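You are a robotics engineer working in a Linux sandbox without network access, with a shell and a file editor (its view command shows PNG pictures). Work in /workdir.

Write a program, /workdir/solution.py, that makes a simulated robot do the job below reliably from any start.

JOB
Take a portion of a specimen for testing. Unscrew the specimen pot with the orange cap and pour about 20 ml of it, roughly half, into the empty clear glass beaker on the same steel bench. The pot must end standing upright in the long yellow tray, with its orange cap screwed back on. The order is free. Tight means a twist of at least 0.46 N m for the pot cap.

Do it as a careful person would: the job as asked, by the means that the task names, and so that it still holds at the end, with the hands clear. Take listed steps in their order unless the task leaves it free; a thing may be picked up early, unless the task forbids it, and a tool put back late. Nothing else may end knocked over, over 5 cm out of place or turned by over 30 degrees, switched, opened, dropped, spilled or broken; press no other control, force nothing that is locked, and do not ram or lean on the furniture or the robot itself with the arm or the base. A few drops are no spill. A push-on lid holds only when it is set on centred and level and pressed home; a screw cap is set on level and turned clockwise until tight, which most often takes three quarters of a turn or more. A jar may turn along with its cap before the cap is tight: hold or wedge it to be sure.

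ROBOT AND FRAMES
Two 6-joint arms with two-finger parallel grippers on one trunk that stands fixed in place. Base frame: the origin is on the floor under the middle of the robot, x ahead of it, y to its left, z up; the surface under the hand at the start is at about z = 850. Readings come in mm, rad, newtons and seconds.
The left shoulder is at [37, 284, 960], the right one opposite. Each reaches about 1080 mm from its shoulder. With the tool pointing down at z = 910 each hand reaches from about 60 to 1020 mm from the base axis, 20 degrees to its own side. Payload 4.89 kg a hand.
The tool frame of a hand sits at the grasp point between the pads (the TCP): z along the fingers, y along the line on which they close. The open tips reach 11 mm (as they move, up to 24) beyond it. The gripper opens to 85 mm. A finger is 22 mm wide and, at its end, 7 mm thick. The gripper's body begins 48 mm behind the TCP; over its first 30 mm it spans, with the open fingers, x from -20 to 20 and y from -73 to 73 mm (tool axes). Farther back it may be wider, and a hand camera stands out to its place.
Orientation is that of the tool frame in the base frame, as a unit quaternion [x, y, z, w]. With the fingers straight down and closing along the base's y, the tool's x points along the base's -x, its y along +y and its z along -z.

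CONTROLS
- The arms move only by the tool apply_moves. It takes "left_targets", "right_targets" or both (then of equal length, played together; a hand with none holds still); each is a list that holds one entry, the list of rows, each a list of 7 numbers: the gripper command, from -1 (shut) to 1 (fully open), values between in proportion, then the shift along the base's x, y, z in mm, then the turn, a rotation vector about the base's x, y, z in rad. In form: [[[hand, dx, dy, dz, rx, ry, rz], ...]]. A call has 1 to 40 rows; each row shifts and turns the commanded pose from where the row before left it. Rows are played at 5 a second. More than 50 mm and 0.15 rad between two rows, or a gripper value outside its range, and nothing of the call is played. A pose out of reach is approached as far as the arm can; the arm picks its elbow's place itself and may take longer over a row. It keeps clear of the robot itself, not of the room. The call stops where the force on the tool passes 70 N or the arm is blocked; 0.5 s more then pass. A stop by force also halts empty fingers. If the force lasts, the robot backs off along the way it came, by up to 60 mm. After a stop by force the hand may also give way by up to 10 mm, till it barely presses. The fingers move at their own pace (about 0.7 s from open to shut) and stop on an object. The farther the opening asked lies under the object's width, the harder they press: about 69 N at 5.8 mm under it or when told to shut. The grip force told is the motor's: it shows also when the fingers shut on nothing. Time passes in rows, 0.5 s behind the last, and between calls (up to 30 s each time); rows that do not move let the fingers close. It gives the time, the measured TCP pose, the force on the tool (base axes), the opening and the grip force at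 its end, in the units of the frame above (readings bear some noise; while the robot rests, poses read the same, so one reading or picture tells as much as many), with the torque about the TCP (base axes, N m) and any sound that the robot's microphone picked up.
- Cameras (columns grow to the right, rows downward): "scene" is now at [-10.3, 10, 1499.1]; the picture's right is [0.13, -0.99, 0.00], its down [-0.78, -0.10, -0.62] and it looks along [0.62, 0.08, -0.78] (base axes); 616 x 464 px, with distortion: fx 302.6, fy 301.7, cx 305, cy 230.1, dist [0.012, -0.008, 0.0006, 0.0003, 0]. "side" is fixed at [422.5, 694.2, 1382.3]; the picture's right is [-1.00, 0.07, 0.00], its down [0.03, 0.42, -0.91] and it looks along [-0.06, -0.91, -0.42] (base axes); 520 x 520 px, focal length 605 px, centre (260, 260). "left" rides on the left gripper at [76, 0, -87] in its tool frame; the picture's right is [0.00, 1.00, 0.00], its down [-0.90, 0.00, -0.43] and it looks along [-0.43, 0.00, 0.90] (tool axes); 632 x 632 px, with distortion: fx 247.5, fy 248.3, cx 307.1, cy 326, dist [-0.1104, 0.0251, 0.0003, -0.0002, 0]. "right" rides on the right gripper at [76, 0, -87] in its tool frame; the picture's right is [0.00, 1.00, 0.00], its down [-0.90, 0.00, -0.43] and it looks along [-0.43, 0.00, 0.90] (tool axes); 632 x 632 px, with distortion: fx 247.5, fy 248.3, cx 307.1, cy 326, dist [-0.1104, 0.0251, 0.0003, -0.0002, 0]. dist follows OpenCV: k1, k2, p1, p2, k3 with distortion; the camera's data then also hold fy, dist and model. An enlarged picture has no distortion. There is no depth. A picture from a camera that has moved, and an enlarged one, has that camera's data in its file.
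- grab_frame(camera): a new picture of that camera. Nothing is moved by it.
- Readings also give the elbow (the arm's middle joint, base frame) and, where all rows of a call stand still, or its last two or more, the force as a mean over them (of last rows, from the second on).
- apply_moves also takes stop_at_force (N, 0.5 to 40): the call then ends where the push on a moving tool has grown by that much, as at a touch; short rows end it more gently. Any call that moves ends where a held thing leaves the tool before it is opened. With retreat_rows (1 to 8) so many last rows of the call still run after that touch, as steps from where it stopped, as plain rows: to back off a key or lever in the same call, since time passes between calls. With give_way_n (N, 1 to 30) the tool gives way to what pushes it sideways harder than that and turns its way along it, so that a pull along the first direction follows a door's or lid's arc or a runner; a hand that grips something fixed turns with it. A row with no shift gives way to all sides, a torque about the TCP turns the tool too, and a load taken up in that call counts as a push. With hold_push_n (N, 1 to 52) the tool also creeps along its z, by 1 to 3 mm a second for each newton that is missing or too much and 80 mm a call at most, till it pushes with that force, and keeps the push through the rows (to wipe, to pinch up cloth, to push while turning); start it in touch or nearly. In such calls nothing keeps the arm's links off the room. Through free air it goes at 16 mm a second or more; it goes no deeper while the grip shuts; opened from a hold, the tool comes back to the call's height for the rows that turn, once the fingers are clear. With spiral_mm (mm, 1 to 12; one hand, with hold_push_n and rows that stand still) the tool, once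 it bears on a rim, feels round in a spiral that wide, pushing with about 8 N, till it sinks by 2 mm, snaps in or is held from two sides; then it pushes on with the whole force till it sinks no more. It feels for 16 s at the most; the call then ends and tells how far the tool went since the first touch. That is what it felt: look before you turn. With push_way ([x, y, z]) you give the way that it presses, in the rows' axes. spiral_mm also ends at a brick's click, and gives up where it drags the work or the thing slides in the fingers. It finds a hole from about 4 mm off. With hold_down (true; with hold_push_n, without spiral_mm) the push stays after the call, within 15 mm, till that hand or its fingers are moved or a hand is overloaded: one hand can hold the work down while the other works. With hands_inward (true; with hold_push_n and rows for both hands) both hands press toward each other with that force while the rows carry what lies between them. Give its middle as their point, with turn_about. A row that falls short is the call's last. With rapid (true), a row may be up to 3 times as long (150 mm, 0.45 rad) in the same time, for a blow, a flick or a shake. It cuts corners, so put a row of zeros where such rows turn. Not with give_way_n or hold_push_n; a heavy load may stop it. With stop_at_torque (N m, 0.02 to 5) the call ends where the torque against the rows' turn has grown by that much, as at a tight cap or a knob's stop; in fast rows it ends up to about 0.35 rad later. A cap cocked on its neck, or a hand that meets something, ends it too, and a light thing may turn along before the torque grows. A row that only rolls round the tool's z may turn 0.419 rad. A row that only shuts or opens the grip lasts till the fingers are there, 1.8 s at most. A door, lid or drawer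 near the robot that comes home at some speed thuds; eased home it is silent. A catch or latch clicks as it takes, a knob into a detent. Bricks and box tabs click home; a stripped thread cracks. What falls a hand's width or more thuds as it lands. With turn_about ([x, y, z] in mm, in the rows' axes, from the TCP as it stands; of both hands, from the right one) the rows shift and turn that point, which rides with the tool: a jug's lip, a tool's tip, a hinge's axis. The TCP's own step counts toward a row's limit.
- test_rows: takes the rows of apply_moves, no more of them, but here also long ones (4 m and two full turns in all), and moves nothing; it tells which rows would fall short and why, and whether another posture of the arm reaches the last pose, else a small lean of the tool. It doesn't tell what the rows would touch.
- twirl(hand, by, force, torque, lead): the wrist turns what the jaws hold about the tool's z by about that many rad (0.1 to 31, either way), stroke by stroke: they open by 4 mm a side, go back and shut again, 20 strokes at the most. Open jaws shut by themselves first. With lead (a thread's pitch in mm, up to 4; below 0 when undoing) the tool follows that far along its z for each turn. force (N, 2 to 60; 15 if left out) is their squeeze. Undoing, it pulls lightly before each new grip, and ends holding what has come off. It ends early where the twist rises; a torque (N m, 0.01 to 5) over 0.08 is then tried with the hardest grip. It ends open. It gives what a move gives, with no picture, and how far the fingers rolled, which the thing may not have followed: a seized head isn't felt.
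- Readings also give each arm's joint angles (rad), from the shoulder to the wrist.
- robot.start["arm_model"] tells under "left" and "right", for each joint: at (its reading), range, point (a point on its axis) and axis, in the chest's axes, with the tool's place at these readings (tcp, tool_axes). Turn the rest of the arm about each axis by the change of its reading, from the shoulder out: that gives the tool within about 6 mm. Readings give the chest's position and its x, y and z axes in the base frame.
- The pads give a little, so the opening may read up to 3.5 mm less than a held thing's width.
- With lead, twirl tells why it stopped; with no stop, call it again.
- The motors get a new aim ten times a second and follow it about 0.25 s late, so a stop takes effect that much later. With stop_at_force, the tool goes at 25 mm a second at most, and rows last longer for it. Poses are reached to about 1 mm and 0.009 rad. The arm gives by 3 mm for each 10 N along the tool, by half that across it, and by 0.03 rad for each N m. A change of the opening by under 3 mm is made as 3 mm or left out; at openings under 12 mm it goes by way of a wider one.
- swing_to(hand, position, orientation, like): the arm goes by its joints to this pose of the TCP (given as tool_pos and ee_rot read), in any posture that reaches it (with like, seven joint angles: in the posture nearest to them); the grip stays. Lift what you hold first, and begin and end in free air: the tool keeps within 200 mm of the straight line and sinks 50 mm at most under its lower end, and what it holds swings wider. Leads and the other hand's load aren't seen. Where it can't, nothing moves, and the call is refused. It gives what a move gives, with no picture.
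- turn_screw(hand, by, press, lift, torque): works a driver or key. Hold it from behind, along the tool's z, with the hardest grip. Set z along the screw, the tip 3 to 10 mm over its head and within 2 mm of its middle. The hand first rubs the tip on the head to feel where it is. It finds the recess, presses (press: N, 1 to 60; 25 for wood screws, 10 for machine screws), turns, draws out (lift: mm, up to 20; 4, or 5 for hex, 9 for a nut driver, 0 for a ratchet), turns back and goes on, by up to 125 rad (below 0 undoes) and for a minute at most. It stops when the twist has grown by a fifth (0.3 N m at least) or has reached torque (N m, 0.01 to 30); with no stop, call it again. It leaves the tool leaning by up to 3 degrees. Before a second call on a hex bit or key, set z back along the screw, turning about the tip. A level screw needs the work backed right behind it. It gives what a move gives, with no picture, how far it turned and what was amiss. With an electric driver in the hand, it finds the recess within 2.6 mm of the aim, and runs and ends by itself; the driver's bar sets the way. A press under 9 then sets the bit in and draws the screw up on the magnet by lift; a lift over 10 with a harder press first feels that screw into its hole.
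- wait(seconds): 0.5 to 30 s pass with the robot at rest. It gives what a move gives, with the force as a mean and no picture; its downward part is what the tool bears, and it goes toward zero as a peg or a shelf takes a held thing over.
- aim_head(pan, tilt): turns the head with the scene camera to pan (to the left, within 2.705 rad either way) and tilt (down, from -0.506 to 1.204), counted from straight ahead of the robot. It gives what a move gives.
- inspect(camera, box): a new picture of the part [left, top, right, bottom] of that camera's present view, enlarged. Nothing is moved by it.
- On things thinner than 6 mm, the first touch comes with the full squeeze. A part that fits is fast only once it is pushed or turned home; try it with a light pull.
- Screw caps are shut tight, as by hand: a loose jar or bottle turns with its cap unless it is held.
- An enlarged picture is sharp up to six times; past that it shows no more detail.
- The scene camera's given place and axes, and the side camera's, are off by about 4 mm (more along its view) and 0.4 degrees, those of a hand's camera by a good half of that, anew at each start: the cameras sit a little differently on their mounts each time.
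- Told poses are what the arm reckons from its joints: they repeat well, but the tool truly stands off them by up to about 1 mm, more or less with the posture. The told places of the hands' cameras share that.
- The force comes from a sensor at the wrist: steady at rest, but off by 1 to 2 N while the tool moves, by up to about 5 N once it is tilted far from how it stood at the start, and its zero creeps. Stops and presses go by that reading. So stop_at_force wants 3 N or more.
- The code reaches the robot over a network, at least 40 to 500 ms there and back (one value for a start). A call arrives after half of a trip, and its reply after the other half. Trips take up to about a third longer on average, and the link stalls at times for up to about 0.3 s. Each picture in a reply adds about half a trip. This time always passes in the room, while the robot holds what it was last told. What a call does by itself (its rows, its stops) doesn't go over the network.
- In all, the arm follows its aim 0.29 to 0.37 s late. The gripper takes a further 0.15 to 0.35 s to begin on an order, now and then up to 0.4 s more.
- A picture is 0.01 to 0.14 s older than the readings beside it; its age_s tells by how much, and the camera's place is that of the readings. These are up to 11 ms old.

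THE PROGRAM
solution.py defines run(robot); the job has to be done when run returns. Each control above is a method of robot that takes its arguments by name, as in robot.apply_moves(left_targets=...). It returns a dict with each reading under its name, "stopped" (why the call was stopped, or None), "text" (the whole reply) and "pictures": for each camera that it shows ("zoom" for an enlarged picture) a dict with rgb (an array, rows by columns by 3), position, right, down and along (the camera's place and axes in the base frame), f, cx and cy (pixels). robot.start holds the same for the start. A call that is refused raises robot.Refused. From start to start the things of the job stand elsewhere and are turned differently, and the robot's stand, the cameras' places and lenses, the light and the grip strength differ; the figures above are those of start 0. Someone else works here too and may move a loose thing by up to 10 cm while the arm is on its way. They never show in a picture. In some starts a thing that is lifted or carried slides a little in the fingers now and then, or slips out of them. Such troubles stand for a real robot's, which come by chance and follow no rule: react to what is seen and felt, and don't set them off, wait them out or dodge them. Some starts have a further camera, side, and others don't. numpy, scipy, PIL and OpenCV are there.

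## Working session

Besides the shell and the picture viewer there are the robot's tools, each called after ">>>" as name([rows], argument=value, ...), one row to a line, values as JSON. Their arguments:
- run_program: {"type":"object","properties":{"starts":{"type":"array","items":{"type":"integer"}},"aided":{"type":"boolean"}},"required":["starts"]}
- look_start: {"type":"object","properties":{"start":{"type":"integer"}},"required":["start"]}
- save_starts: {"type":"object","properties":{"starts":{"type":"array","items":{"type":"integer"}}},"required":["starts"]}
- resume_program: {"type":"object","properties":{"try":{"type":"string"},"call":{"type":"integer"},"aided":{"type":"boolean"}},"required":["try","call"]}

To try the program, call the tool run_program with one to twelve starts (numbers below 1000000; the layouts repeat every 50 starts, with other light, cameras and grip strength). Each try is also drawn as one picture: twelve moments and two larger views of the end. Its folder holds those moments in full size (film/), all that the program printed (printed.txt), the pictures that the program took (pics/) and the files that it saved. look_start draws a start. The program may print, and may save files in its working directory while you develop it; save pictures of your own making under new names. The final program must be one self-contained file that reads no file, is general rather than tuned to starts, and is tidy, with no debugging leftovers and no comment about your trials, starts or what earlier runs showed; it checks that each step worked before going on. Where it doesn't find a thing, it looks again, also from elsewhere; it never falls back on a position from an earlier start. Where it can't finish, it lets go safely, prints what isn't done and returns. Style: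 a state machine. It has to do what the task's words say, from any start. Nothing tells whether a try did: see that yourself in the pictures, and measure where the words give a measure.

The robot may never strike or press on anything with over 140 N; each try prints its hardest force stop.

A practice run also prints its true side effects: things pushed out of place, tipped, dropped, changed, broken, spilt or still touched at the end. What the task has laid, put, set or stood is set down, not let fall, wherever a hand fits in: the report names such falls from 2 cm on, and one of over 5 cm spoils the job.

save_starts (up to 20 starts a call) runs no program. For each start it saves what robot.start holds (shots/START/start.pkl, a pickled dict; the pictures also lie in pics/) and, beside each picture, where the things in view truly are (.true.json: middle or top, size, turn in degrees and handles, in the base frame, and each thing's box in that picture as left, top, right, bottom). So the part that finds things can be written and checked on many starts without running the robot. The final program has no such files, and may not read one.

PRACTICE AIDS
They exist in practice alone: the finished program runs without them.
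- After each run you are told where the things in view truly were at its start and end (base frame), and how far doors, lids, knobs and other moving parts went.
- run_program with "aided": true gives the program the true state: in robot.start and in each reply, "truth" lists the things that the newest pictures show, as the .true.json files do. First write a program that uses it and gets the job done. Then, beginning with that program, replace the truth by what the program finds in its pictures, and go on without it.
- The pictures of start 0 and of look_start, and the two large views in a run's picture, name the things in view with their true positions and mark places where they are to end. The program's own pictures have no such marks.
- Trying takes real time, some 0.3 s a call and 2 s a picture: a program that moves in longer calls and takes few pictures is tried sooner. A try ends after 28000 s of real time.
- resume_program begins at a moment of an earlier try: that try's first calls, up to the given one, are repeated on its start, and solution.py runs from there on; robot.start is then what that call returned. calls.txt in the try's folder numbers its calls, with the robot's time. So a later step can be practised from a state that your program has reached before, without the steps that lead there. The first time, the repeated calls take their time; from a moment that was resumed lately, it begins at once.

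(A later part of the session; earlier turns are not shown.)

View /workdir/view/m1.png

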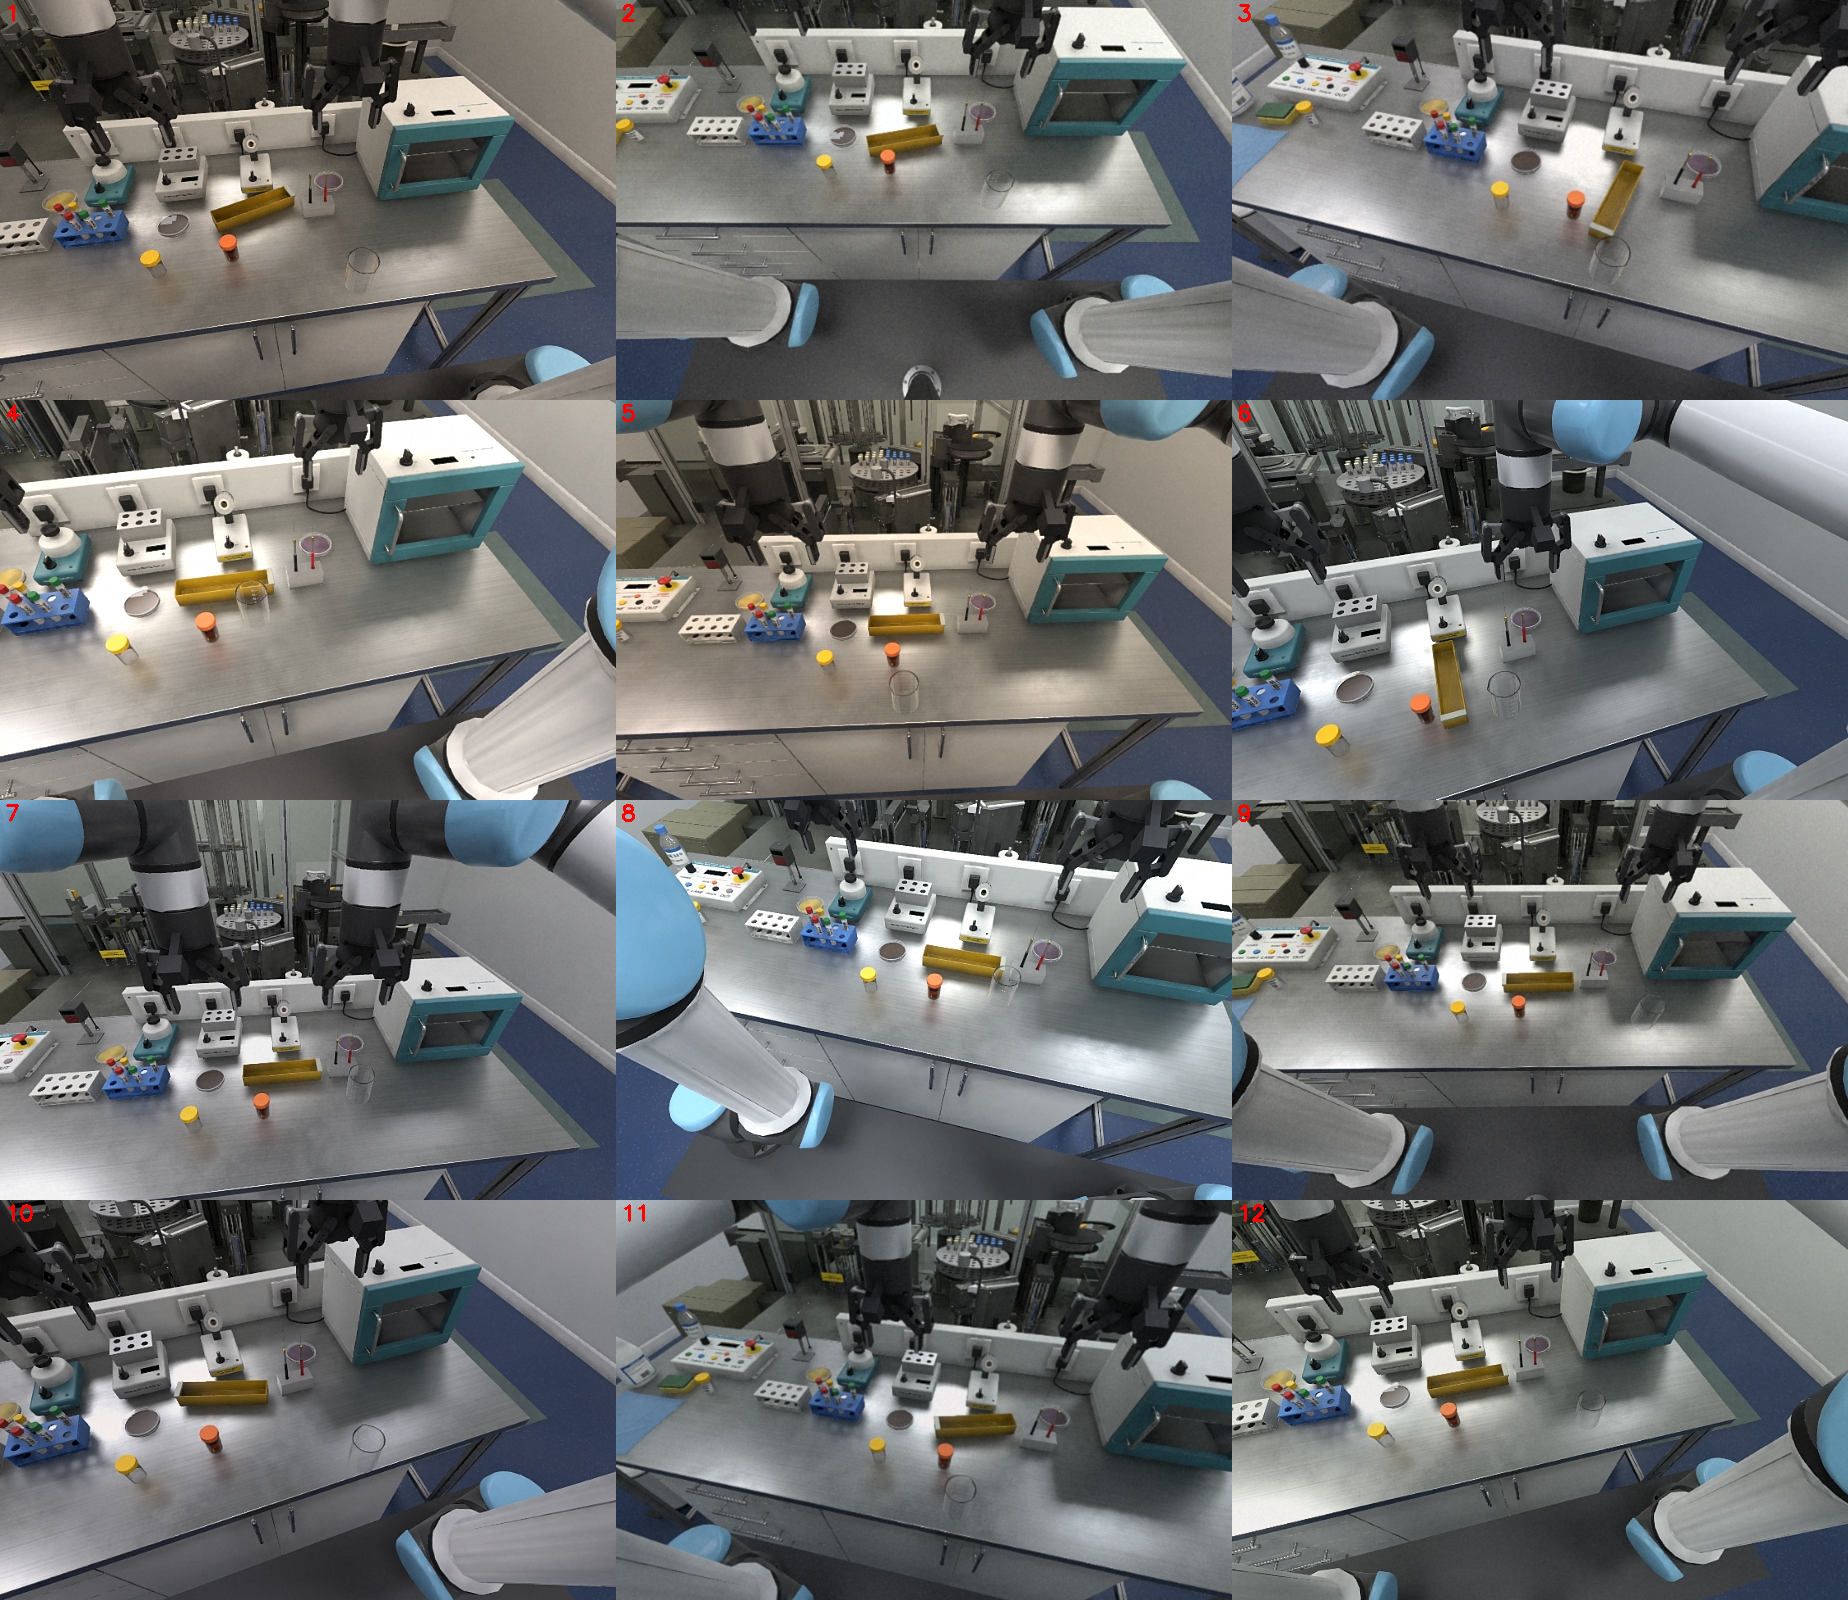

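View /workdir/view/m2.png

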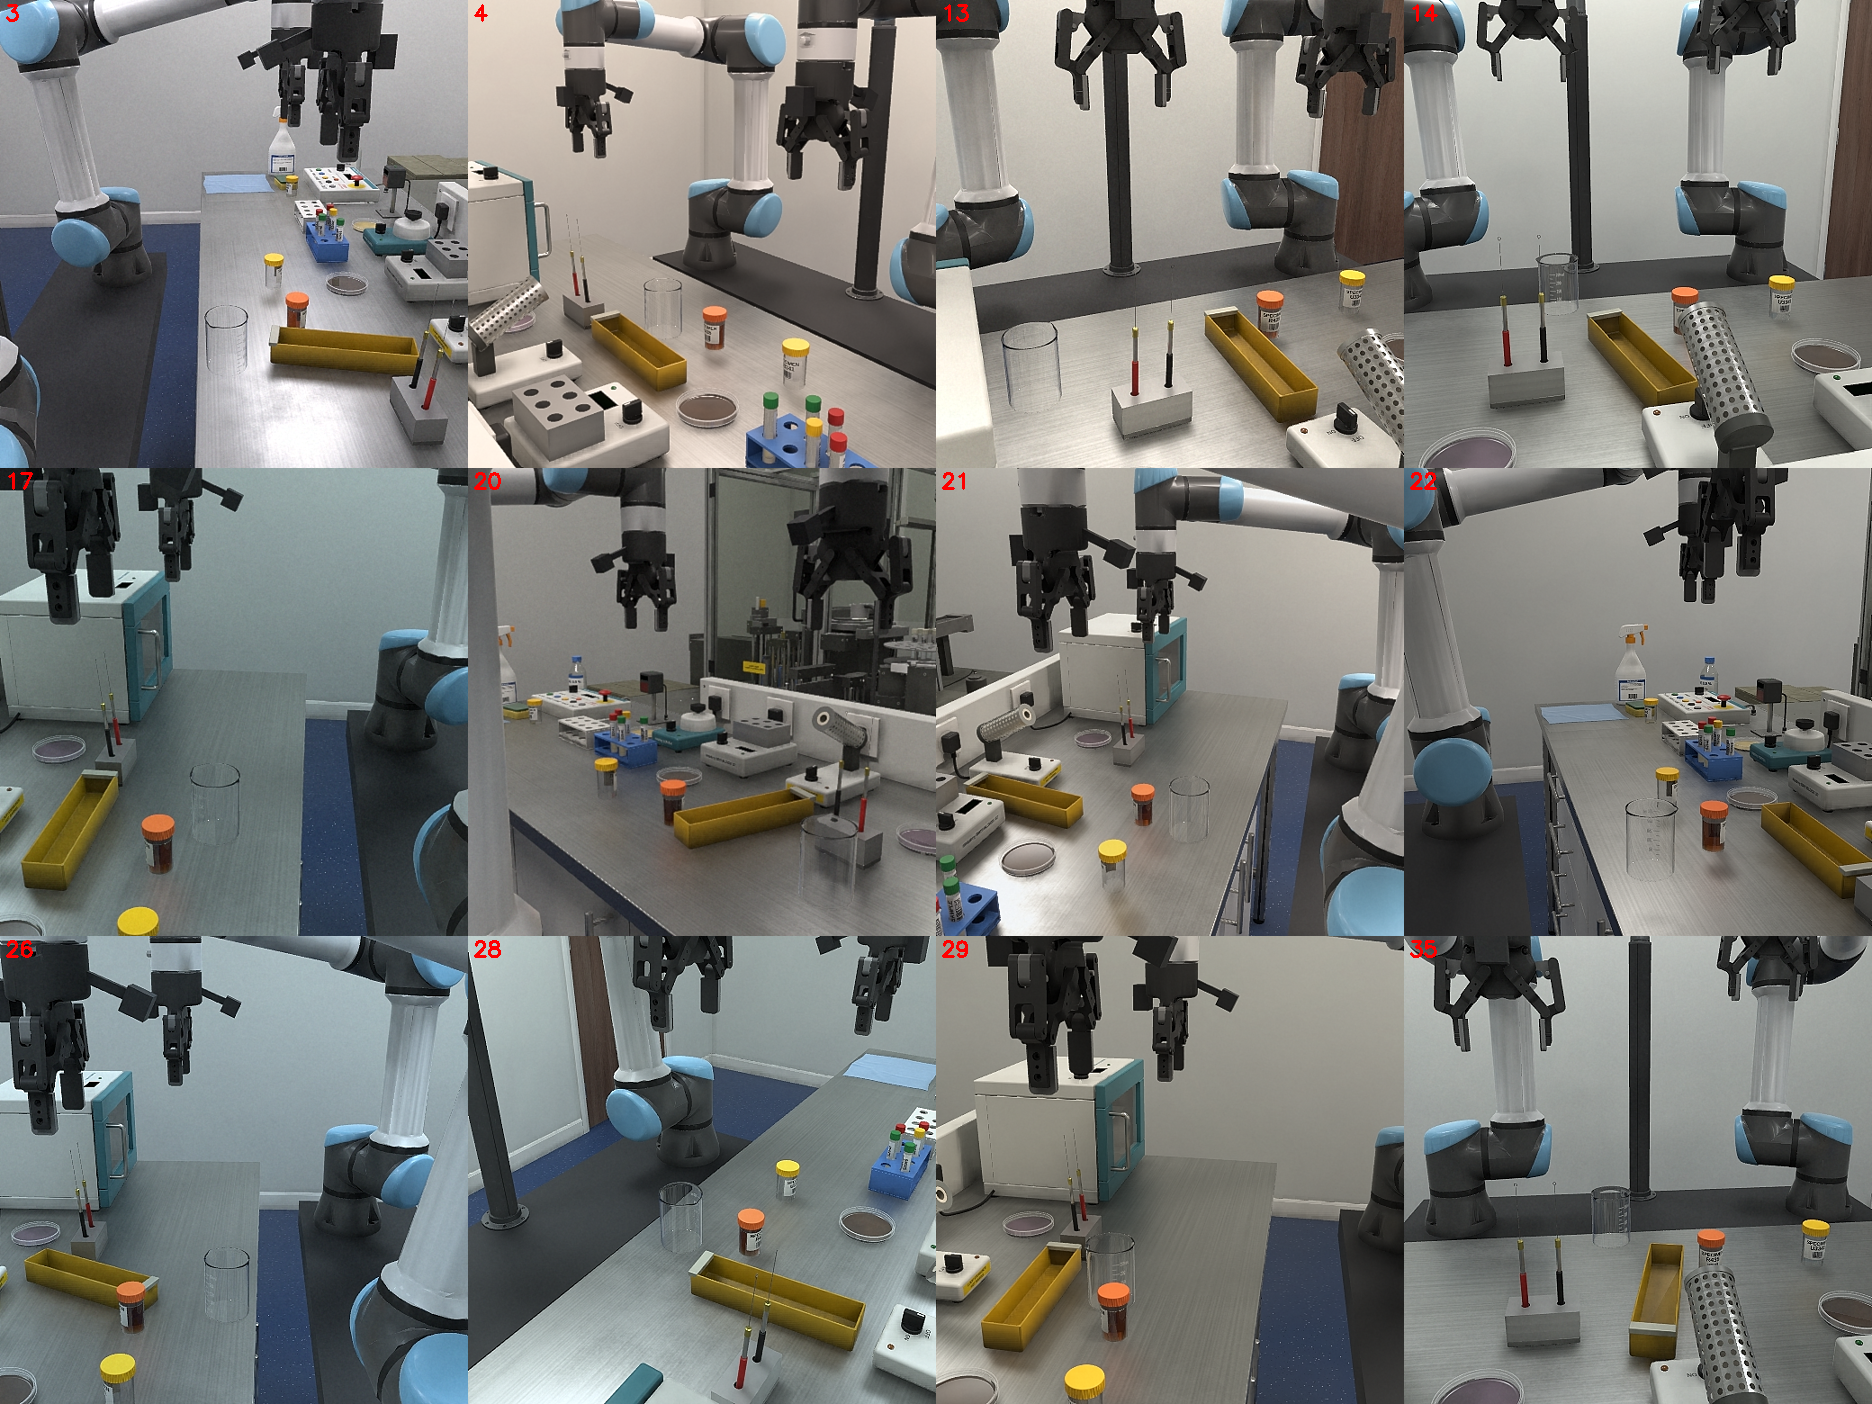

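```bash
cd /workdir; mkdir -p dev; cat > dev/lib.py <<'E'
import numpy as np, cv2, pickle, time
from scipy.spatial.transform import Rotation as Rot

def proj(pic, P):
    P=np.atleast_2d(P)-pic['position']
    z=P@pic['along']; x=P@pic['right']/z; y=P@pic['down']/z
    if 'dist' in pic:
        k1,k2,p1,p2,k3=pic['dist']; r2=x*x+y*y; k=1+k1*r2+k2*r2*r2+k3*r2**3
        x,y=x*k+2*p1*x*y+p2*(r2+2*x*x), y*k+p1*(r2+2*y*y)+2*p2*x*y
    return np.stack([pic['cx']+pic['f']*x, pic['cy']+pic.get('fy',pic['f'])*y],1)

def frame(z,x):
    z=np.array(z,float); z/=np.linalg.norm(z); x=np.array(x,float); x-=z*(x@z); x/=np.linalg.norm(x)
    return np.stack([x,np.cross(z,x),z],1)

class R:
    def __init__(s,robot):
        s.r=robot; s.last=robot.start; s.n=0
        s.grip={h:(1.0 if robot.start[h+'_opening']>80 and robot.start[h+'_grasp_force']<5 else -1.0) for h in('left','right')}
    def call(s,name,**k):
        t=time.time()
        o=getattr(s.r,name)(**k)
        if 'left_tool_pos' in o: s.last=o
        return o
    def pose(s,h):
        return np.array(s.last[h+'_tool_pos'],float), Rot.from_quat(s.last[h+'_ee_rot']).as_matrix()
    def rows(s,h,p,Rm=None,step=40,astep=0.14,n=None):
        p0,R0=s.pose(h)
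        d=np.array(p,float)-p0; w=np.zeros(3) if Rm is None else Rot.from_matrix(Rm@R0.T).as_rotvec()
        if n is None: n=int(max(1,np.ceil(np.linalg.norm(d)/step),np.ceil(np.linalg.norm(w)/astep)))
        return [[s.grip[h],*(d/n).tolist(),*(w/n).tolist()] for _ in range(n)]
    def play(s,h,rows,**k):
        for i in range(0,len(rows),40):
            o=s.call('apply_moves',**{h+'_targets':[rows[i:i+40]]},**k)
            if o['stopped']: print('STOPPED',o['stopped']); break
        return o
    def move(s,h,p,Rm=None,step=40,astep=0.14,**k):
        return s.play(h,s.rows(h,p,Rm,step,astep),**k)
    def setgrip(s,h,g,n=1):
        s.grip[h]=g
        return s.play(h,[[g,0,0,0,0,0,0]]*n)
    def show(s,tag,h=None):
        o=s.last
        for hh in ([h] if h else ['left','right']):
            print(tag,hh,'t',o['time'],'p',o[hh+'_tool_pos'],'q',o[hh+'_ee_rot'],'F',o[hh+'_force'],'T',o[hh+'_torque'],'op',o[hh+'_opening'],o[hh+'_grasp_force'],'j',o[hh+'_joint angles'],o.get('stopped'))
    def zoom(s,cam,pic,P,half):
        u,v=proj(pic,P)[0]
        o=s.call('inspect',camera=cam,box=[int(u-half),int(v-half),int(u+half),int(v+half)])
        return o
def thing(truth,name,near=None):
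    c=[t for t in truth if t['name']==name]
    if near is not None: c.sort(key=lambda t:np.linalg.norm(np.array(t.get('centre',t.get('top')))[:2]-near[:2]))
    return c[0] if c else None
E
cat > dev/e1.py <<'E'
def run(robot):
    r=R(robot)
    print(robot.start.keys())
    tr=robot.start['truth']; print(type(tr)); print(tr)
    o=r.call('aim_head',pan=0.0,tilt=0.95); print(o.keys()); print(o['text']); print(list(o['pictures']))
    o=r.call('grab_frame',camera='scene'); print(o.keys()); print(o['text']); pic=o['pictures']['scene']
    o=r.zoom('scene',pic,[445,50,890],40); print(o['text']); print({k:v for k,v in o['pictures']['zoom'].items() if k!='rgb'},o['pictures']['zoom']['rgb'].shape)
    o=r.zoom('scene',pic,[463,-171,900],50)
    o=r.zoom('scene',pic,[480,0,880],130)
    o=r.move('left',[445,50,1020]); print(o['text']); print(list(o['pictures'])); print(o.get('truth'))
    o=r.call('grab_frame',camera='left'); pic=o['pictures']['left']
    o=r.zoom('left',pic,[445,50,900],70)
    o=r.move('right',[463,-171,1100])
    o=r.call('grab_frame',camera='right'); pic=o['pictures']['right']
    o=r.zoom('right',pic,[463,-171,920],70)
    o=r.call('test_rows',left_targets=[[[1,0,0,200,0,0,0],[1,0,0,0,0,-1.57,0],[1,900,0,0,0,0,0]]]); print(o)
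E
cat dev/lib.py dev/e1.py > solution.py
```

```text
(no output)
```

>>> run_program(starts=[0], aided=true)

```text
start 0: the program ran to its end; ended at 7 s after 12 calls; force stops 0; side effects: none; picture: runs/003_start0/film.png
truly, at the start (base frame, mm): specimen pot middle [445.0, 50.0, 884.0], turned 90.0 degrees; lab beaker middle [463.0, -171.0, 897.0], turned -1.0 degrees; drip tray top [574.0, 14.0, 854.0], turned -99.0 degrees; pot cap middle [425.0, 230.0, 915.0], turned 90.0 degrees; incubator switch middle [650.0, -450.0, 1111.0], turned to 0.0 degrees (shut 0.0, open 90.0); wire loop middle [581.0, -222.0, 960.0], turned 90.0 degrees; wire loop middle [581.0, -178.0, 960.0], turned 90.0 degrees; tube cap middle [603.0, 366.0, 948.0], turned -66.0 degrees; tube cap middle [567.0, 402.0, 948.0], turned -99.0 degrees; specimen pot middle [425.0, 230.0, 884.0], turned 90.0 degrees; pot cap middle [445.0, 50.0, 915.0], turned 90.0 degrees; petri dish lid middle [585.0, 215.0, 861.0], turned -65.0 degrees; tube cap middle [567.0, 438.0, 948.0], turned -110.0 degrees; sample tube middle [603.0, 366.0, 903.0], turned -66.0 degrees; chocolate agar dish middle [585.0, 215.0, 857.0], turned -65.0 degrees; tube cap middle [603.0, 438.0, 948.0], turned -77.0 degrees
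truly, at the end (base frame, mm): specimen pot middle [445.0, 50.0, 884.0], turned 90.0 degrees; lab beaker middle [463.0, -171.0, 897.0], turned -1.0 degrees; drip tray top [574.0, 14.0, 854.0], turned -99.0 degrees; pot cap middle [445.0, 50.0, 915.0], turned 90.0 degrees; wire loop middle [581.0, -178.0, 960.0], turned 90.0 degrees; wire loop middle [581.0, -222.0, 960.0], turned 90.0 degrees; yellow drip tray middle [574.0, 15.0, 871.0], turned -99.0 degrees; pot cap middle [425.0, 230.0, 915.0], turned 90.0 degrees; specimen pot middle [425.0, 230.0, 884.0], turned 90.0 degrees; loop stand middle [575.0, -200.0, 872.0], turned -90.0 degrees; petri dish lid middle [585.0, 215.0, 861.0], turned -65.0 degrees; chocolate agar dish middle [585.0, 215.0, 857.0], turned -65.0 degrees; steriliser switch middle [715.0, -20.0, 897.0], turned to 0.0 degrees (shut 0.0, open 90.0); incubator switch middle [650.0, -450.0, 1111.0], turned to 0.0 degrees (shut 0.0, open 90.0); petri dish lid middle [700.0, -260.0, 861.0], turned -40.0 degrees; block heater switch middle [722.0, 236.0, 911.0], turned to 0.0 degrees (shut 0.0, open 90.0)
truly, parts that move: incubator switch turns from 0 (shut) to 90 (open) degrees: 0 at the start, 0 to 0 on the way, 0 at the end; steriliser switch turns from 0 (shut) to 90 (open) degrees: 0 at the start, 0 to 0 on the way, 0 at the end; block heater switch turns from 0 (shut) to 90 (open) degrees: 0 at the start, 0 to 0 on the way, 0 at the end
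osture reaches the last pose from here)', 'truth': [{'name': 'specimen pot', 'centre': [445.0, 50.0, 884.0], 'size': [36.0, 34.0, 68.0], 'yaw': 90.0, 'tilt': 0, 'foot_top_z': [850.0, 918.0]}, {'name': 'lab beaker', 'centre': [463.0, -171.0, 897.0], 'size': [75.0, 71.0, 95.0], 'yaw': -1.0, 'tilt': 0, 'foot_top_z': [850.0, 945.0]}, {'name': 'drip tray', 'top': [574.0, 14.0, 854.0], 'size': [234.0, 50.0], 'yaw': -99.0}, {'name': 'pot cap', 'centre': [445.0, 50.0, 915.0], 'size': [42.0, 42.0, 13.0], 'yaw': 90.0, 'tilt': 0, 'foot_top_z': [908.0, 921.0]}, {'name': 'wire loop', 'centre': [581.0, -178.0, 960.0], 'size': [8.0, 8.0, 204.0], 'yaw': 90.0, 'tilt': 4, 'foot_top_z': [858.0, 1062.0]}, {'name': 'wire loop', 'centre': [581.0, -222.0, 960.0], 'size': [8.0, 8.0, 204.0], 'yaw': 90.0, 'tilt': 4, 'foot_top_z': [858.0, 1062.0]}, {'name': 'yellow drip tray', 'centre': [574.0, 15.0, 871.0], 'size': [243.0, 56.0, 42.0], 'yaw': -99.0, 'tilt': 0, 'foot_top_z': [850.0, 892.0]}, {'name': 'pot cap', 'centre': [425.0, 230.0, 915.0], 'size': [42.0, 42.0, 13.0], 'yaw': 90.0, 'tilt': 0, 'foot_top_z': [908.0, 921.0]}, {'name': 'specimen pot', 'centre': [425.0, 230.0, 884.0], 'size': [36.0, 34.0, 68.0], 'yaw': 90.0, 'tilt': 0, 'foot_top_z': [850.0, 918.0]}, {'name': 'loop stand', 'centre': [575.0, -200.0, 872.0], 'size': [90.0, 44.0, 45.0], 'yaw': -90.0, 'tilt': 0, 'foot_top_z': [850.0, 895.0]}, {'name': 'petri dish lid', 'centre': [585.0, 215.0, 861.0], 'size': [94.0, 94.0, 9.0], 'yaw': -65.0, 'tilt': 0, 'foot_top_z': [857.0, 866.0]}, {'name': 'chocolate agar dish', 'centre': [585.0, 215.0, 857.0], 'size': [87.0, 87.0, 14.0], 'yaw': -65.0, 'tilt': 0, 'foot_top_z': [850.0, 864.0]}, {'name': 'steriliser switch', 'centre': [715.0, -20.0, 897.0], 'handles': [[715.0, -20.0, 903.0]], 'moves': 'turns',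 'axis': [0.0, 0.0, -1.0], 'pivot': [715.0, -20.0, 886.0], 'now': 0.0, 'shut_open': [0.0, 90.0]}, {'name': 'incubator switch', 'centre': [650.0, -450.0, 1111.0], 'handles': [[650.0, -450.0, 1117.0]], 'moves': 'turns', 'axis': [0.0, 0.0, -1.0], 'pivot': [650.0, -450.0, 1100.0], 'now': 0.0, 'shut_open': [0.0, 90.0]}, {'name': 'petri dish lid', 'centre': [700.0, -260.0, 861.0], 'size': [94.0, 94.0, 9.0], 'yaw': -40.0, 'tilt': 0, 'foot_top_z': [857.0, 866.0]}, {'name': 'block heater switch', 'centre': [722.0, 236.0, 911.0], 'handles': [[722.0, 236.0, 917.0]], 'moves': 'turns', 'axis': [0.0, 0.0, -1.0], 'pivot': [722.0, 236.0, 900.0], 'now': 0.0, 'shut_open': [0.0, 90.0]}], 'pictures': {}}
```

```bash
cd /workdir; ls -R runs/003_start0; cut -c1-700 runs/003_start0/printed.txt | grep -v "^\[{'name" | head -90; cat runs/003_start0/calls.txt | cut -c1-200
```

```text
runs/003_start0:
calls.txt
film
film.png
pics
printed.txt
solution.py

runs/003_start0/film:
00_0s.png
01_0s.png
02_1s.png
03_1s.png
04_1s.png
05_1s.png
06_7s.png
07_7s.png
08_7s.png
09_7s.png
10_7s.png
11_7s.png

runs/003_start0/pics:
000_left.json
000_left.png
000_right.json
000_right.png
000_scene.json
000_scene.png
000_side.json
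000_side.png
002_scene.json
002_scene.png
003_zoom.json
003_zoom.png
004_zoom.json
004_zoom.png
005_zoom.json
005_zoom.png
007_left.json
007_left.png
008_zoom.json
008_zoom.png
010_right.json
010_right.png
011_zoom.json
011_zoom.png
dict_keys(['stopped', 'text', 'time', 'left_tool_pos', 'left_ee_rot', 'left_force', 'left_torque', 'left_opening', 'left_grasp_force', 'left_joint angles', 'left_elbow', 'right_tool_pos', 'right_ee_rot', 'right_force', 'right_torque', 'right_opening', 'right_grasp_force', 'right_joint angles', 'right_elbow', 'chest position', 'chest axes', 'head pan, tilt', 'truth', 'pictures', 'arm_model'])
<class 'list'>
dict_keys(['stopped', 'text', 'time', 'left_tool_pos', 'left_ee_rot', 'left_force', 'left_torque', 'left_opening', 'left_grasp_force', 'left_joint angles', 'left_elbow', 'right_tool_pos', 'right_ee_rot', 'right_force', 'right_torque', 'right_opening', 'right_grasp_force', 'right_joint angles', 'right_elbow', 'chest position', 'chest axes', 'head pan, tilt', 'truth', 'pictures'])
time: 1.2
left_tool_pos: [520.5, 206.9, 1180.8]
left_ee_rot: [0.0, 1.0, 0.0, 0.0]
left_force: [0.0, 0.0, 0.0]
left_torque: [0.0, 0.0, 0.0]
left_opening: 85.1
left_grasp_force: 0.0
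left_joint angles: [0.166, -0.002, 0.0, 1.477, 1.475, 1.571, 0.166]
left_elbow: [57.9, 413.1, 1385.0]
right_tool_pos: [512.1, -227.1, 1225.2]
right_ee_rot: [0.0, 1.0, 0.0, 0.001]
right_force: [0.0, 0.2, -0.1]
right_torque: [-0.02, 0.0, 0.0]
right_opening: 85.1
right_grasp_force: 0.0
right_joint angles: [0.127, -0.024, 0.0, 1.384, 1.36, 1.571, 0.127]
right_elbow: [48.9, -414.2, 1385.0]
chest position: [-0.1, 0.1, 960.1]
chest axes: [[1.0, 0.0, 0.0], [0.0, 1.0, 0.0], [0.0, 0.0, 1.0]]
head pan, tilt: [0.002, 0.949]
[]
dict_keys(['stopped', 'text', 'taken', 'truth', 'pictures'])
taken
5.76 times; it has an f, cx and cy of its own
{'position': array([-1.2500e+01,  1.0000e-01,  1.4954e+03]), 'right': array([ 0.0019, -1.    ,  0.    ]), 'down': array([-0.8128, -0.0015, -0.5826]), 'along': array([ 0.5826,  0.0011, -0.8128]), 'f': 1742.7, 'cx': 423.1, 'cy': 277.8, 'age_s': 0.037} (462, 616, 3)
time: 4.1
left_tool_pos: [444.3, 49.9, 1020.0]
left_ee_rot: [0.0, 1.0, 0.002, 0.0]
left_force: [0.2, 0.6, -0.7]
left_torque: [-0.08, 0.03, -0.01]
left_opening: 85.1
left_grasp_force: 0.1
left_joint angles: [0.515, 0.103, 0.0, 1.78, 1.881, 1.574, 0.515]
left_elbow: [95.1, 392.0, 1383.0]
right_tool_pos: [511.9, -226.9, 1225.3]
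right_ee_rot: [0.0, 1.0, 0.0, 0.001]
right_force: [-0.5, 0.0, 0.0]
right_torque: [0.0, -0.06, 0.01]
right_opening: 85.1
right_grasp_force: 0.0
right_joint angles: [0.127, -0.024, 0.0, 1.384, 1.36, 1.571, 0.127]
right_elbow: [48.9, -414.2, 1385.0]
left joints allow a turn about the tool's z of: [3.491, -2.443]
chest position: [-0.2, 0.2, 960.1]
chest axes: [[1.0, -0.0001, 0.0001], [0.0001, 1.0, -0.0001], [-0.0001, 0.0001, 1.0]]
head pan, tilt: [0.002, 0.949]
[]
{'stopped': None, 'text': 'left hand would fall short: row 3 (row 3: joint 3 at its end (1 is at the shoulder); short by 320.0 mm and 0.0 rad; no clear posture reaches the last pose from here)', 'left hand would fall short': 'row 3 (row 3: joint 3 at its end (1 is at the shoulder); short by 320.0 mm and 0.0 rad; no clear posture reaches the last pose from here)', 'truth': [{'name': 'specimen pot', 'centre': [445.0, 50.0, 884.0], 'size': [36.0, 34.0, 68.0], 'yaw': 90.0, 'tilt': 0, 'foot_top_z': [850.0, 918.0]}, {'name': 'lab beaker', 'centre': [463.0, -171.0, 897.0], 'size': [75.0, 71.0, 95.0], 'yaw': -1.0, 'tilt': 0, 'foot_top_z': [850.0, 945.0]}, {'name': 'drip tray', 'top': [574.0, 14.0, 8
1 1.2 s aim_head
2 1.4 s grab_frame
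3 1.6 s inspect
4 1.9 s inspect
5 2.1 s inspect
6 4.1 s apply_moves
7 4.3 s grab_frame
8 4.5 s inspect
9 6.2 s apply_moves
10 6.3 s grab_frame
11 6.6 s inspect
12 6.8 s test_rows
```

```bash
cd /workdir; cat > dev/mont.py <<'E'
import sys, cv2, numpy as np, glob
# usage: mont.py out cols height files...
out,cols,H=sys.argv[1],int(sys.argv[2]),int(sys.argv[3])
ims=[]
for f in sys.argv[4:]:
    im=cv2.imread(f); s=H/max(im.shape[:2]); im=cv2.resize(im,None,fx=s,fy=s,interpolation=cv2.INTER_AREA if s<1 else cv2.INTER_CUBIC)
    c=np.zeros((H,H,3),np.uint8); c[:im.shape[0],:im.shape[1]]=im[:H,:H]
    p=f.split('/'); cv2.putText(c,(p[1].split('_')[-1]+' ' if p[0]=='runs' else '')+p[-1][:-4],(4,16),0,0.5,(0,0,255),1); ims.append((c,im.shape[0]))
while len(ims)%cols: ims.append((np.zeros((H,H,3),np.uint8),1))
cv2.imwrite(out,np.vstack([np.hstack([c for c,_ in ims[k:k+cols]])[:max(h for _,h in ims[k:k+cols])] for k in range(0,len(ims),cols)]))
E
d=runs/003_start0/pics; python3 dev/mont.py view/a.png 3 600 $d/003_zoom.png $d/004_zoom.png $d/005_zoom.png $d/007_left.png $d/008_zoom.png $d/011_zoom.png
```

```text
(no output)
```

View /workdir/view/a.png

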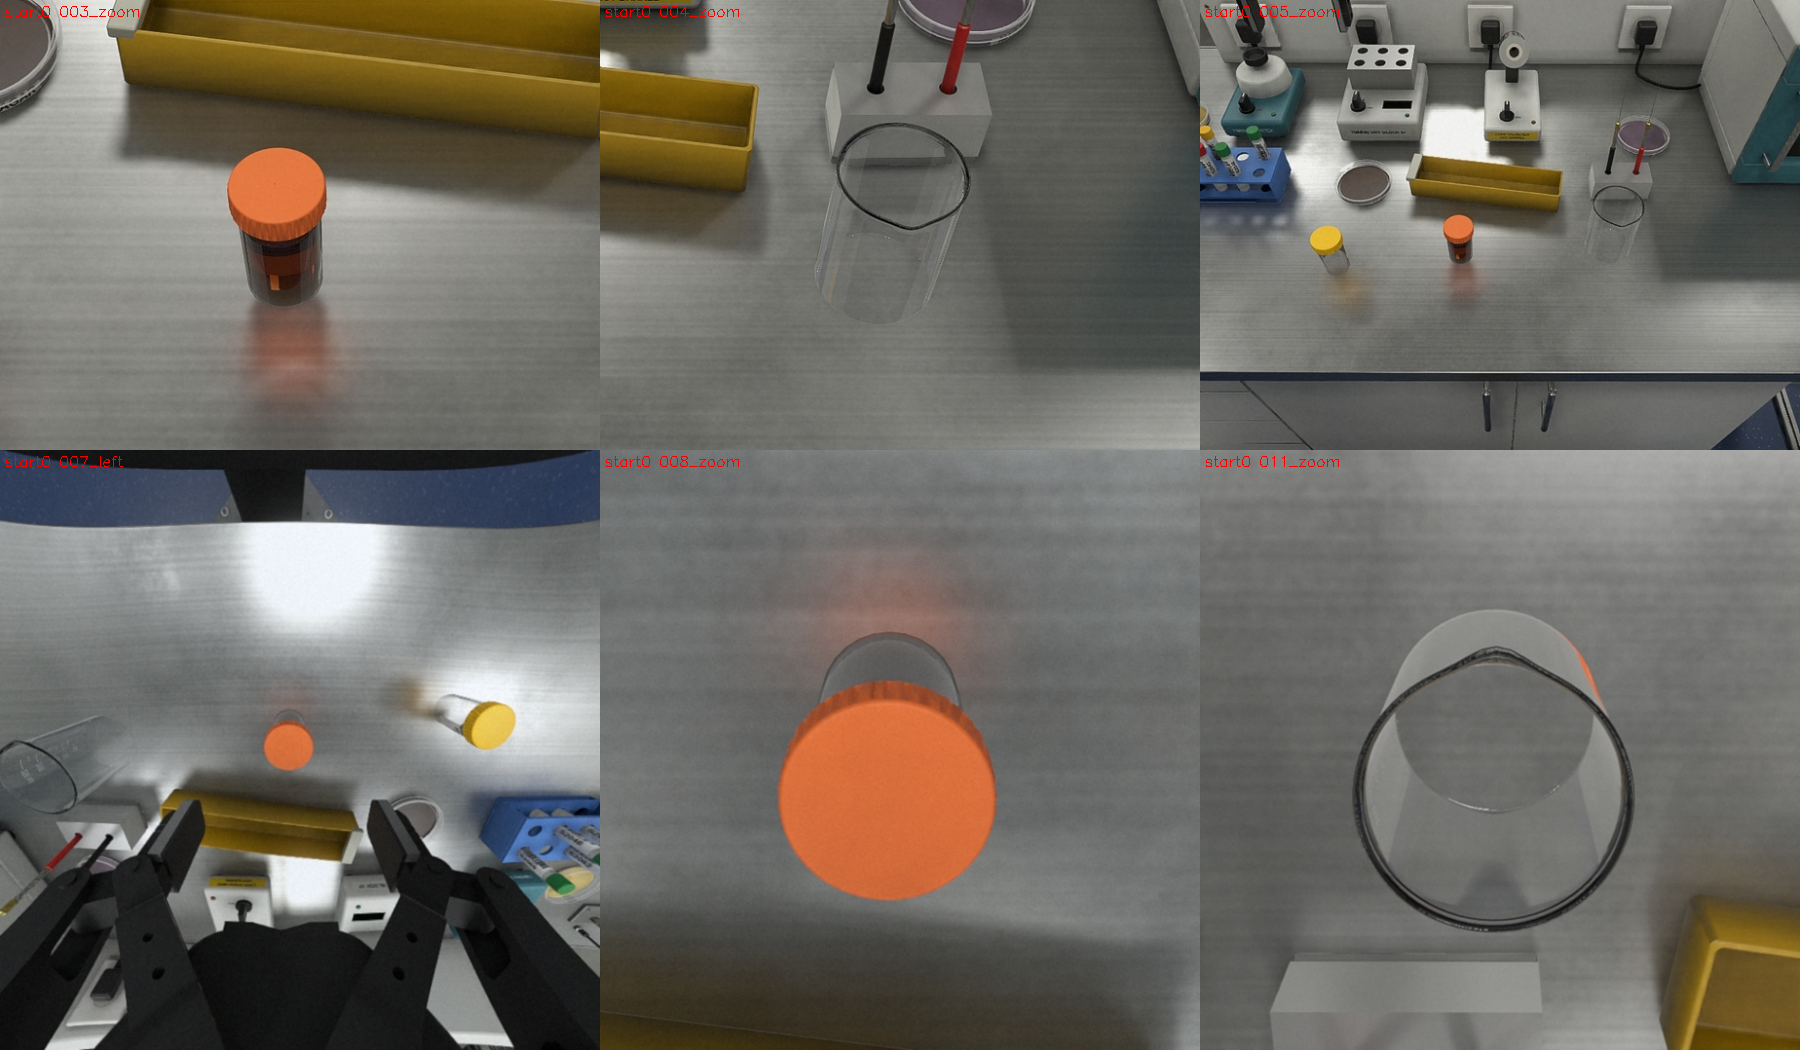

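```bash
cd /workdir; cat >> dev/lib.py <<'E'
BASE={'left':np.array([60,420.]),'right':np.array([60,-420.])}
def plane_yaw(h,P):
    d=np.array(P[:2])-BASE[h]; s=1 if h=='left' else -1
    return np.arctan2(d[1],d[0])+s*np.arcsin(134/np.linalg.norm(d))
def hand_R(yaw,pitch):
    u=np.array([np.cos(yaw),np.sin(yaw),0]); e=np.array([0,0,1.])
    return frame(u*np.cos(pitch)-e*np.sin(pitch), -u*np.sin(pitch)-e*np.cos(pitch))
def tr(o,names=('specimen pot','pot cap')):
    for t in o.get('truth',[]):
        if t['name'] in names and t['centre'][1]<200: print('   T',{k:v for k,v in t.items() if k not in('size',)})
E
cat > dev/e2.py <<'E'
def run(robot):
    r=R(robot)
    pot=np.array([445,50,850.])
    r.move('left',pot+[0,0,130])
    r.move('left',pot+[0,0,73],step=20); r.show('down','left')
    r.setgrip('left',-1); r.show('grip','left')
    S=np.array([430,0,1120.])
    a=plane_yaw('right',S); u=np.array([np.cos(a),np.sin(a),0])
    r.move('right',S-130*u+[0,0,100],hand_R(a,0)); r.show('pre','right')
    r.move('left',pot+[0,0,200],step=30)
    r.move('left',S+[0,0,45],step=30); r.show('up','left')
    for back,dz in((90,96),(60,70),(60,30)):
        r.move('right',S-back*u+[0,0,dz],hand_R(a,0)); r.show('look','right')
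        o=r.call('grab_frame',camera='right'); tr(o); pic=o['pictures']['right']
        r.zoom('right',pic,S+[0,0,8],90)
    r.move('right',S-60*u)
    r.move('right',S,step=15); r.show('in')
    r.setgrip('right',-1); r.show('hold')
    o=r.call('grab_frame',camera='right'); tr(o)
    o=r.call('grab_frame',camera='left'); tr(o)
    o=r.call('grab_frame',camera='side'); tr(o)
    o=r.call('aim_head',pan=0.0,tilt=0.7)
    o=r.call('grab_frame',camera='scene'); tr(o); r.zoom('scene',o['pictures']['scene'],S,52)
E
cat dev/lib.py dev/e2.py > solution.py
```

```text
(no output)
```

>>> run_program(starts=[0], aided=true)

```text
start 0: the program ran to its end; ended at 24 s after 24 calls; force stops 0; side effects: reject is still touched; reject/cap is still touched; picture: runs/004_start0/film.png
truly, at the start (base frame, mm): specimen pot middle [445.0, 50.0, 884.0], turned 90.0 degrees; lab beaker middle [463.0, -171.0, 897.0], turned -1.0 degrees; drip tray top [574.0, 14.0, 854.0], turned -99.0 degrees; pot cap middle [425.0, 230.0, 915.0], turned 90.0 degrees; incubator switch middle [650.0, -450.0, 1111.0], turned to 0.0 degrees (shut 0.0, open 90.0); wire loop middle [581.0, -222.0, 960.0], turned 90.0 degrees; wire loop middle [581.0, -178.0, 960.0], turned 90.0 degrees; tube cap middle [603.0, 366.0, 948.0], turned -66.0 degrees; tube cap middle [567.0, 402.0, 948.0], turned -99.0 degrees; specimen pot middle [425.0, 230.0, 884.0], turned 90.0 degrees; pot cap middle [445.0, 50.0, 915.0], turned 90.0 degrees; petri dish lid middle [585.0, 215.0, 861.0], turned -65.0 degrees; tube cap middle [567.0, 438.0, 948.0], turned -110.0 degrees; sample tube middle [603.0, 366.0, 903.0], turned -66.0 degrees; chocolate agar dish middle [585.0, 215.0, 857.0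], turned -65.0 degrees; tube cap middle [603.0, 438.0, 948.0], turned -77.0 degrees
truly, at the end (base frame, mm): specimen pot middle [430.0, 0.0, 1126.0], turned 90.0 degrees; lab beaker middle [463.0, -171.0, 897.0], turned -1.0 degrees; drip tray top [574.0, 14.0, 854.0], turned -99.0 degrees; pot cap middle [430.0, 0.0, 1156.0], turned 90.0 degrees; wire loop middle [581.0, -178.0, 960.0], turned 90.0 degrees; yellow drip tray middle [574.0, 15.0, 871.0], turned -99.0 degrees; pot cap middle [425.0, 230.0, 915.0], turned 90.0 degrees; wire loop middle [581.0, -222.0, 960.0], turned 90.0 degrees; specimen pot middle [425.0, 230.0, 884.0], turned 90.0 degrees; loop stand middle [575.0, -200.0, 872.0], turned -90.0 degrees; steriliser switch middle [715.0, -20.0, 897.0], turned to 0.0 degrees (shut 0.0, open 90.0); petri dish lid middle [585.0, 215.0, 861.0], turned -65.0 degrees; chocolate agar dish middle [585.0, 215.0, 857.0], turned -65.0 degrees; loop steriliser middle [770.0, -30.0, 936.0], turned -90.0 degrees; block heater switch middle [722.0, 236.0, 911.0], turned to 0.0 degrees (shut 0.0, open 90.0); tube cap middle [603.0, 366.0, 948.0], turned -66.0 degrees
truly, parts that move: incubator switch turns from 0 (shut) to 90 (open) degrees: 0 at the start, 0 to 0 on the way, 0 at the end; steriliser switch turns from 0 (shut) to 90 (open) degrees: 0 at the start, 0 to 0 on the way, 0 at the end; block heater switch turns from 0 (shut) to 90 (open) degrees: 0 at the start, 0 to 0 on the way, 0 at the end
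 'tilt': 0, 'foot_top_z': [1150.0, 1163.0]}
look right t 14.7 p [380.0, -34.8, 1189.9] q [-0.21, 0.677, 0.208, 0.675] F [3.8, -0.8, 5.3] T [-0.45, 0.66, 0.48] op 85.1 0.0 j [0.613, -0.044, 0.0, 2.461, 3.985, 1.585, -0.002] None
   T {'name': 'specimen pot', 'centre': [430.0, 0.0, 1126.0], 'yaw': 90.0, 'tilt': 0, 'foot_top_z': [1091.0, 1160.0]}
   T {'name': 'pot cap', 'centre': [430.0, 0.0, 1156.0], 'yaw': 90.0, 'tilt': 0, 'foot_top_z': [1150.0, 1163.0]}
look right t 16.2 p [381.1, -33.3, 1150.1] q [-0.211, 0.674, 0.213, 0.675] F [3.8, -0.9, 6.0] T [-0.52, 0.75, 0.48] op 85.1 0.0 j [0.607, 0.087, 0.0, 2.503, 4.164, 1.569, 0.003] None
   T {'name': 'specimen pot', 'centre': [431.0, 0.0, 1126.0], 'yaw': 90.0, 'tilt': 0, 'foot_top_z': [1092.0, 1160.0]}
   T {'name': 'pot cap', 'centre': [431.0, 0.0, 1156.0], 'yaw': 90.0, 'tilt': 0, 'foot_top_z': [1150.0, 1163.0]}
in left t 19.4 p [430.9, 0.2, 1164.9] q [0.0, 1.0, 0.0, 0.0] F [0.1, 0.8, -0.9] T [-0.1, 0.01, -0.01] op 41.1 68.9 j [0.606, 0.124, 0.0, 1.382, 1.508, 1.571, 0.606] None
in right t 19.4 p [430.5, 0.2, 1120.8] q [-0.21, 0.674, 0.213, 0.675] F [3.1, -1.0, 5.7] T [-0.5, 0.7, 0.42] op 85.1 0.1 j [0.606, 0.288, 0.0, 2.372, 4.234, 1.569, 0.003] None
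hold left t 21.4 p [430.7, 0.4, 1164.9] q [0.0, 1.0, 0.001, 0.0] F [-0.5, 1.8, -0.9] T [-0.04, 0.01, 0.0] op 41.1 68.8 j [0.606, 0.124, 0.0, 1.382, 1.506, 1.573, 0.607] None
hold right t 21.4 p [430.4, -0.2, 1120.9] q [-0.211, 0.674, 0.213, 0.675] F [3.7, -2.3, 5.4] T [-0.46, 0.67, 0.43] op 34.4 68.9 j [0.606, 0.288, 0.0, 2.374, 4.234, 1.569, 0.003] None
   T {'name': 'specimen pot', 'centre': [430.0, 0.0, 1126.0], 'yaw': 90.0, 'tilt': 0, 'foot_top_z': [1091.0, 1160.0]}
   T {'name': 'pot cap', 'centre': [430.0, 0.0, 1156.0], 'yaw': 90.0, 'tilt': 0, 'foot_top_z': [1150.0, 1163.0]}
   T {'name': 'specimen pot', 'centre': [430.0, 0.0, 1126.0], 'yaw': 90.0, 'tilt': 0, 'foot_top_z': [1091.0, 1160.0]}
   T {'name': 'pot cap', 'centre': [430.0, 0.0, 1156.0], 'yaw': 90.0, 'tilt': 0, 'foot_top_z': [1150.0, 1163.0]}
   T {'name': 'specimen pot', 'centre': [430.0, 0.0, 1126.0], 'yaw': 90.0, 'tilt': 0, 'foot_top_z': [1091.0, 1160.0]}
   T {'name': 'pot cap', 'centre': [430.0, 0.0, 1156.0], 'yaw': 90.0, 'tilt': 0, 'foot_top_z': [1150.0, 1163.0]}
   T {'name': 'specimen pot', 'centre': [430.0, 0.0, 1126.0], 'yaw': 90.0, 'tilt': 0, 'foot_top_z': [1091.0, 1160.0]}
   T {'name': 'pot cap', 'centre': [430.0, 0.0, 1156.0], 'yaw': 90.0, 'tilt': 0, 'foot_top_z': [1150.0, 1163.0]}
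```

```bash
cd /workdir; d=runs/004_start0/pics; head -4 runs/004_start0/printed.txt; ls $d | grep png | tr '\n' ' '; python3 dev/mont.py view/a.png 4 470 $(ls $d/*.png | grep -v 000_)
```

```text
down left t 3.5 p [445.3, 50.1, 923.1] q [0.0, 1.0, 0.0, 0.0] F [0.3, 0.5, -0.2] T [-0.08, 0.07, 0.0] op 85.1 0.1 j [0.511, 0.206, 0.0, 1.934, 2.14, 1.571, 0.511] None
grip left t 5.5 p [445.3, 49.9, 923.3] q [0.0, 1.0, 0.0, 0.0] F [0.4, 0.6, 0.7] T [-0.12, 0.07, 0.0] op 41.1 69.4 j [0.511, 0.206, 0.0, 1.934, 2.14, 1.571, 0.511] None
pre right t 8.6 p [323.2, -75.0, 1220.6] q [-0.213, 0.676, 0.211, 0.673] F [4.1, -0.7, 5.5] T [-0.48, 0.69, 0.49] op 85.1 0.0 j [0.602, -0.339, 0.0, 2.566, 3.793, 1.564, -0.002] None
up left t 12.1 p [430.6, -0.3, 1164.9] q [0.0, 1.0, 0.0, 0.0] F [0.4, 0.9, -0.9] T [-0.12, 0.07, -0.02] op 41.1 68.8 j [0.607, 0.126, 0.0, 1.381, 1.506, 1.571, 0.607] None
000_left.png 000_right.png 000_scene.png 000_side.png 010_right.png 011_zoom.png 013_right.png 014_zoom.png 016_right.png 017_zoom.png 022_right.png 023_left.png 024_side.png 027_scene.png 028_zoom.png 
```

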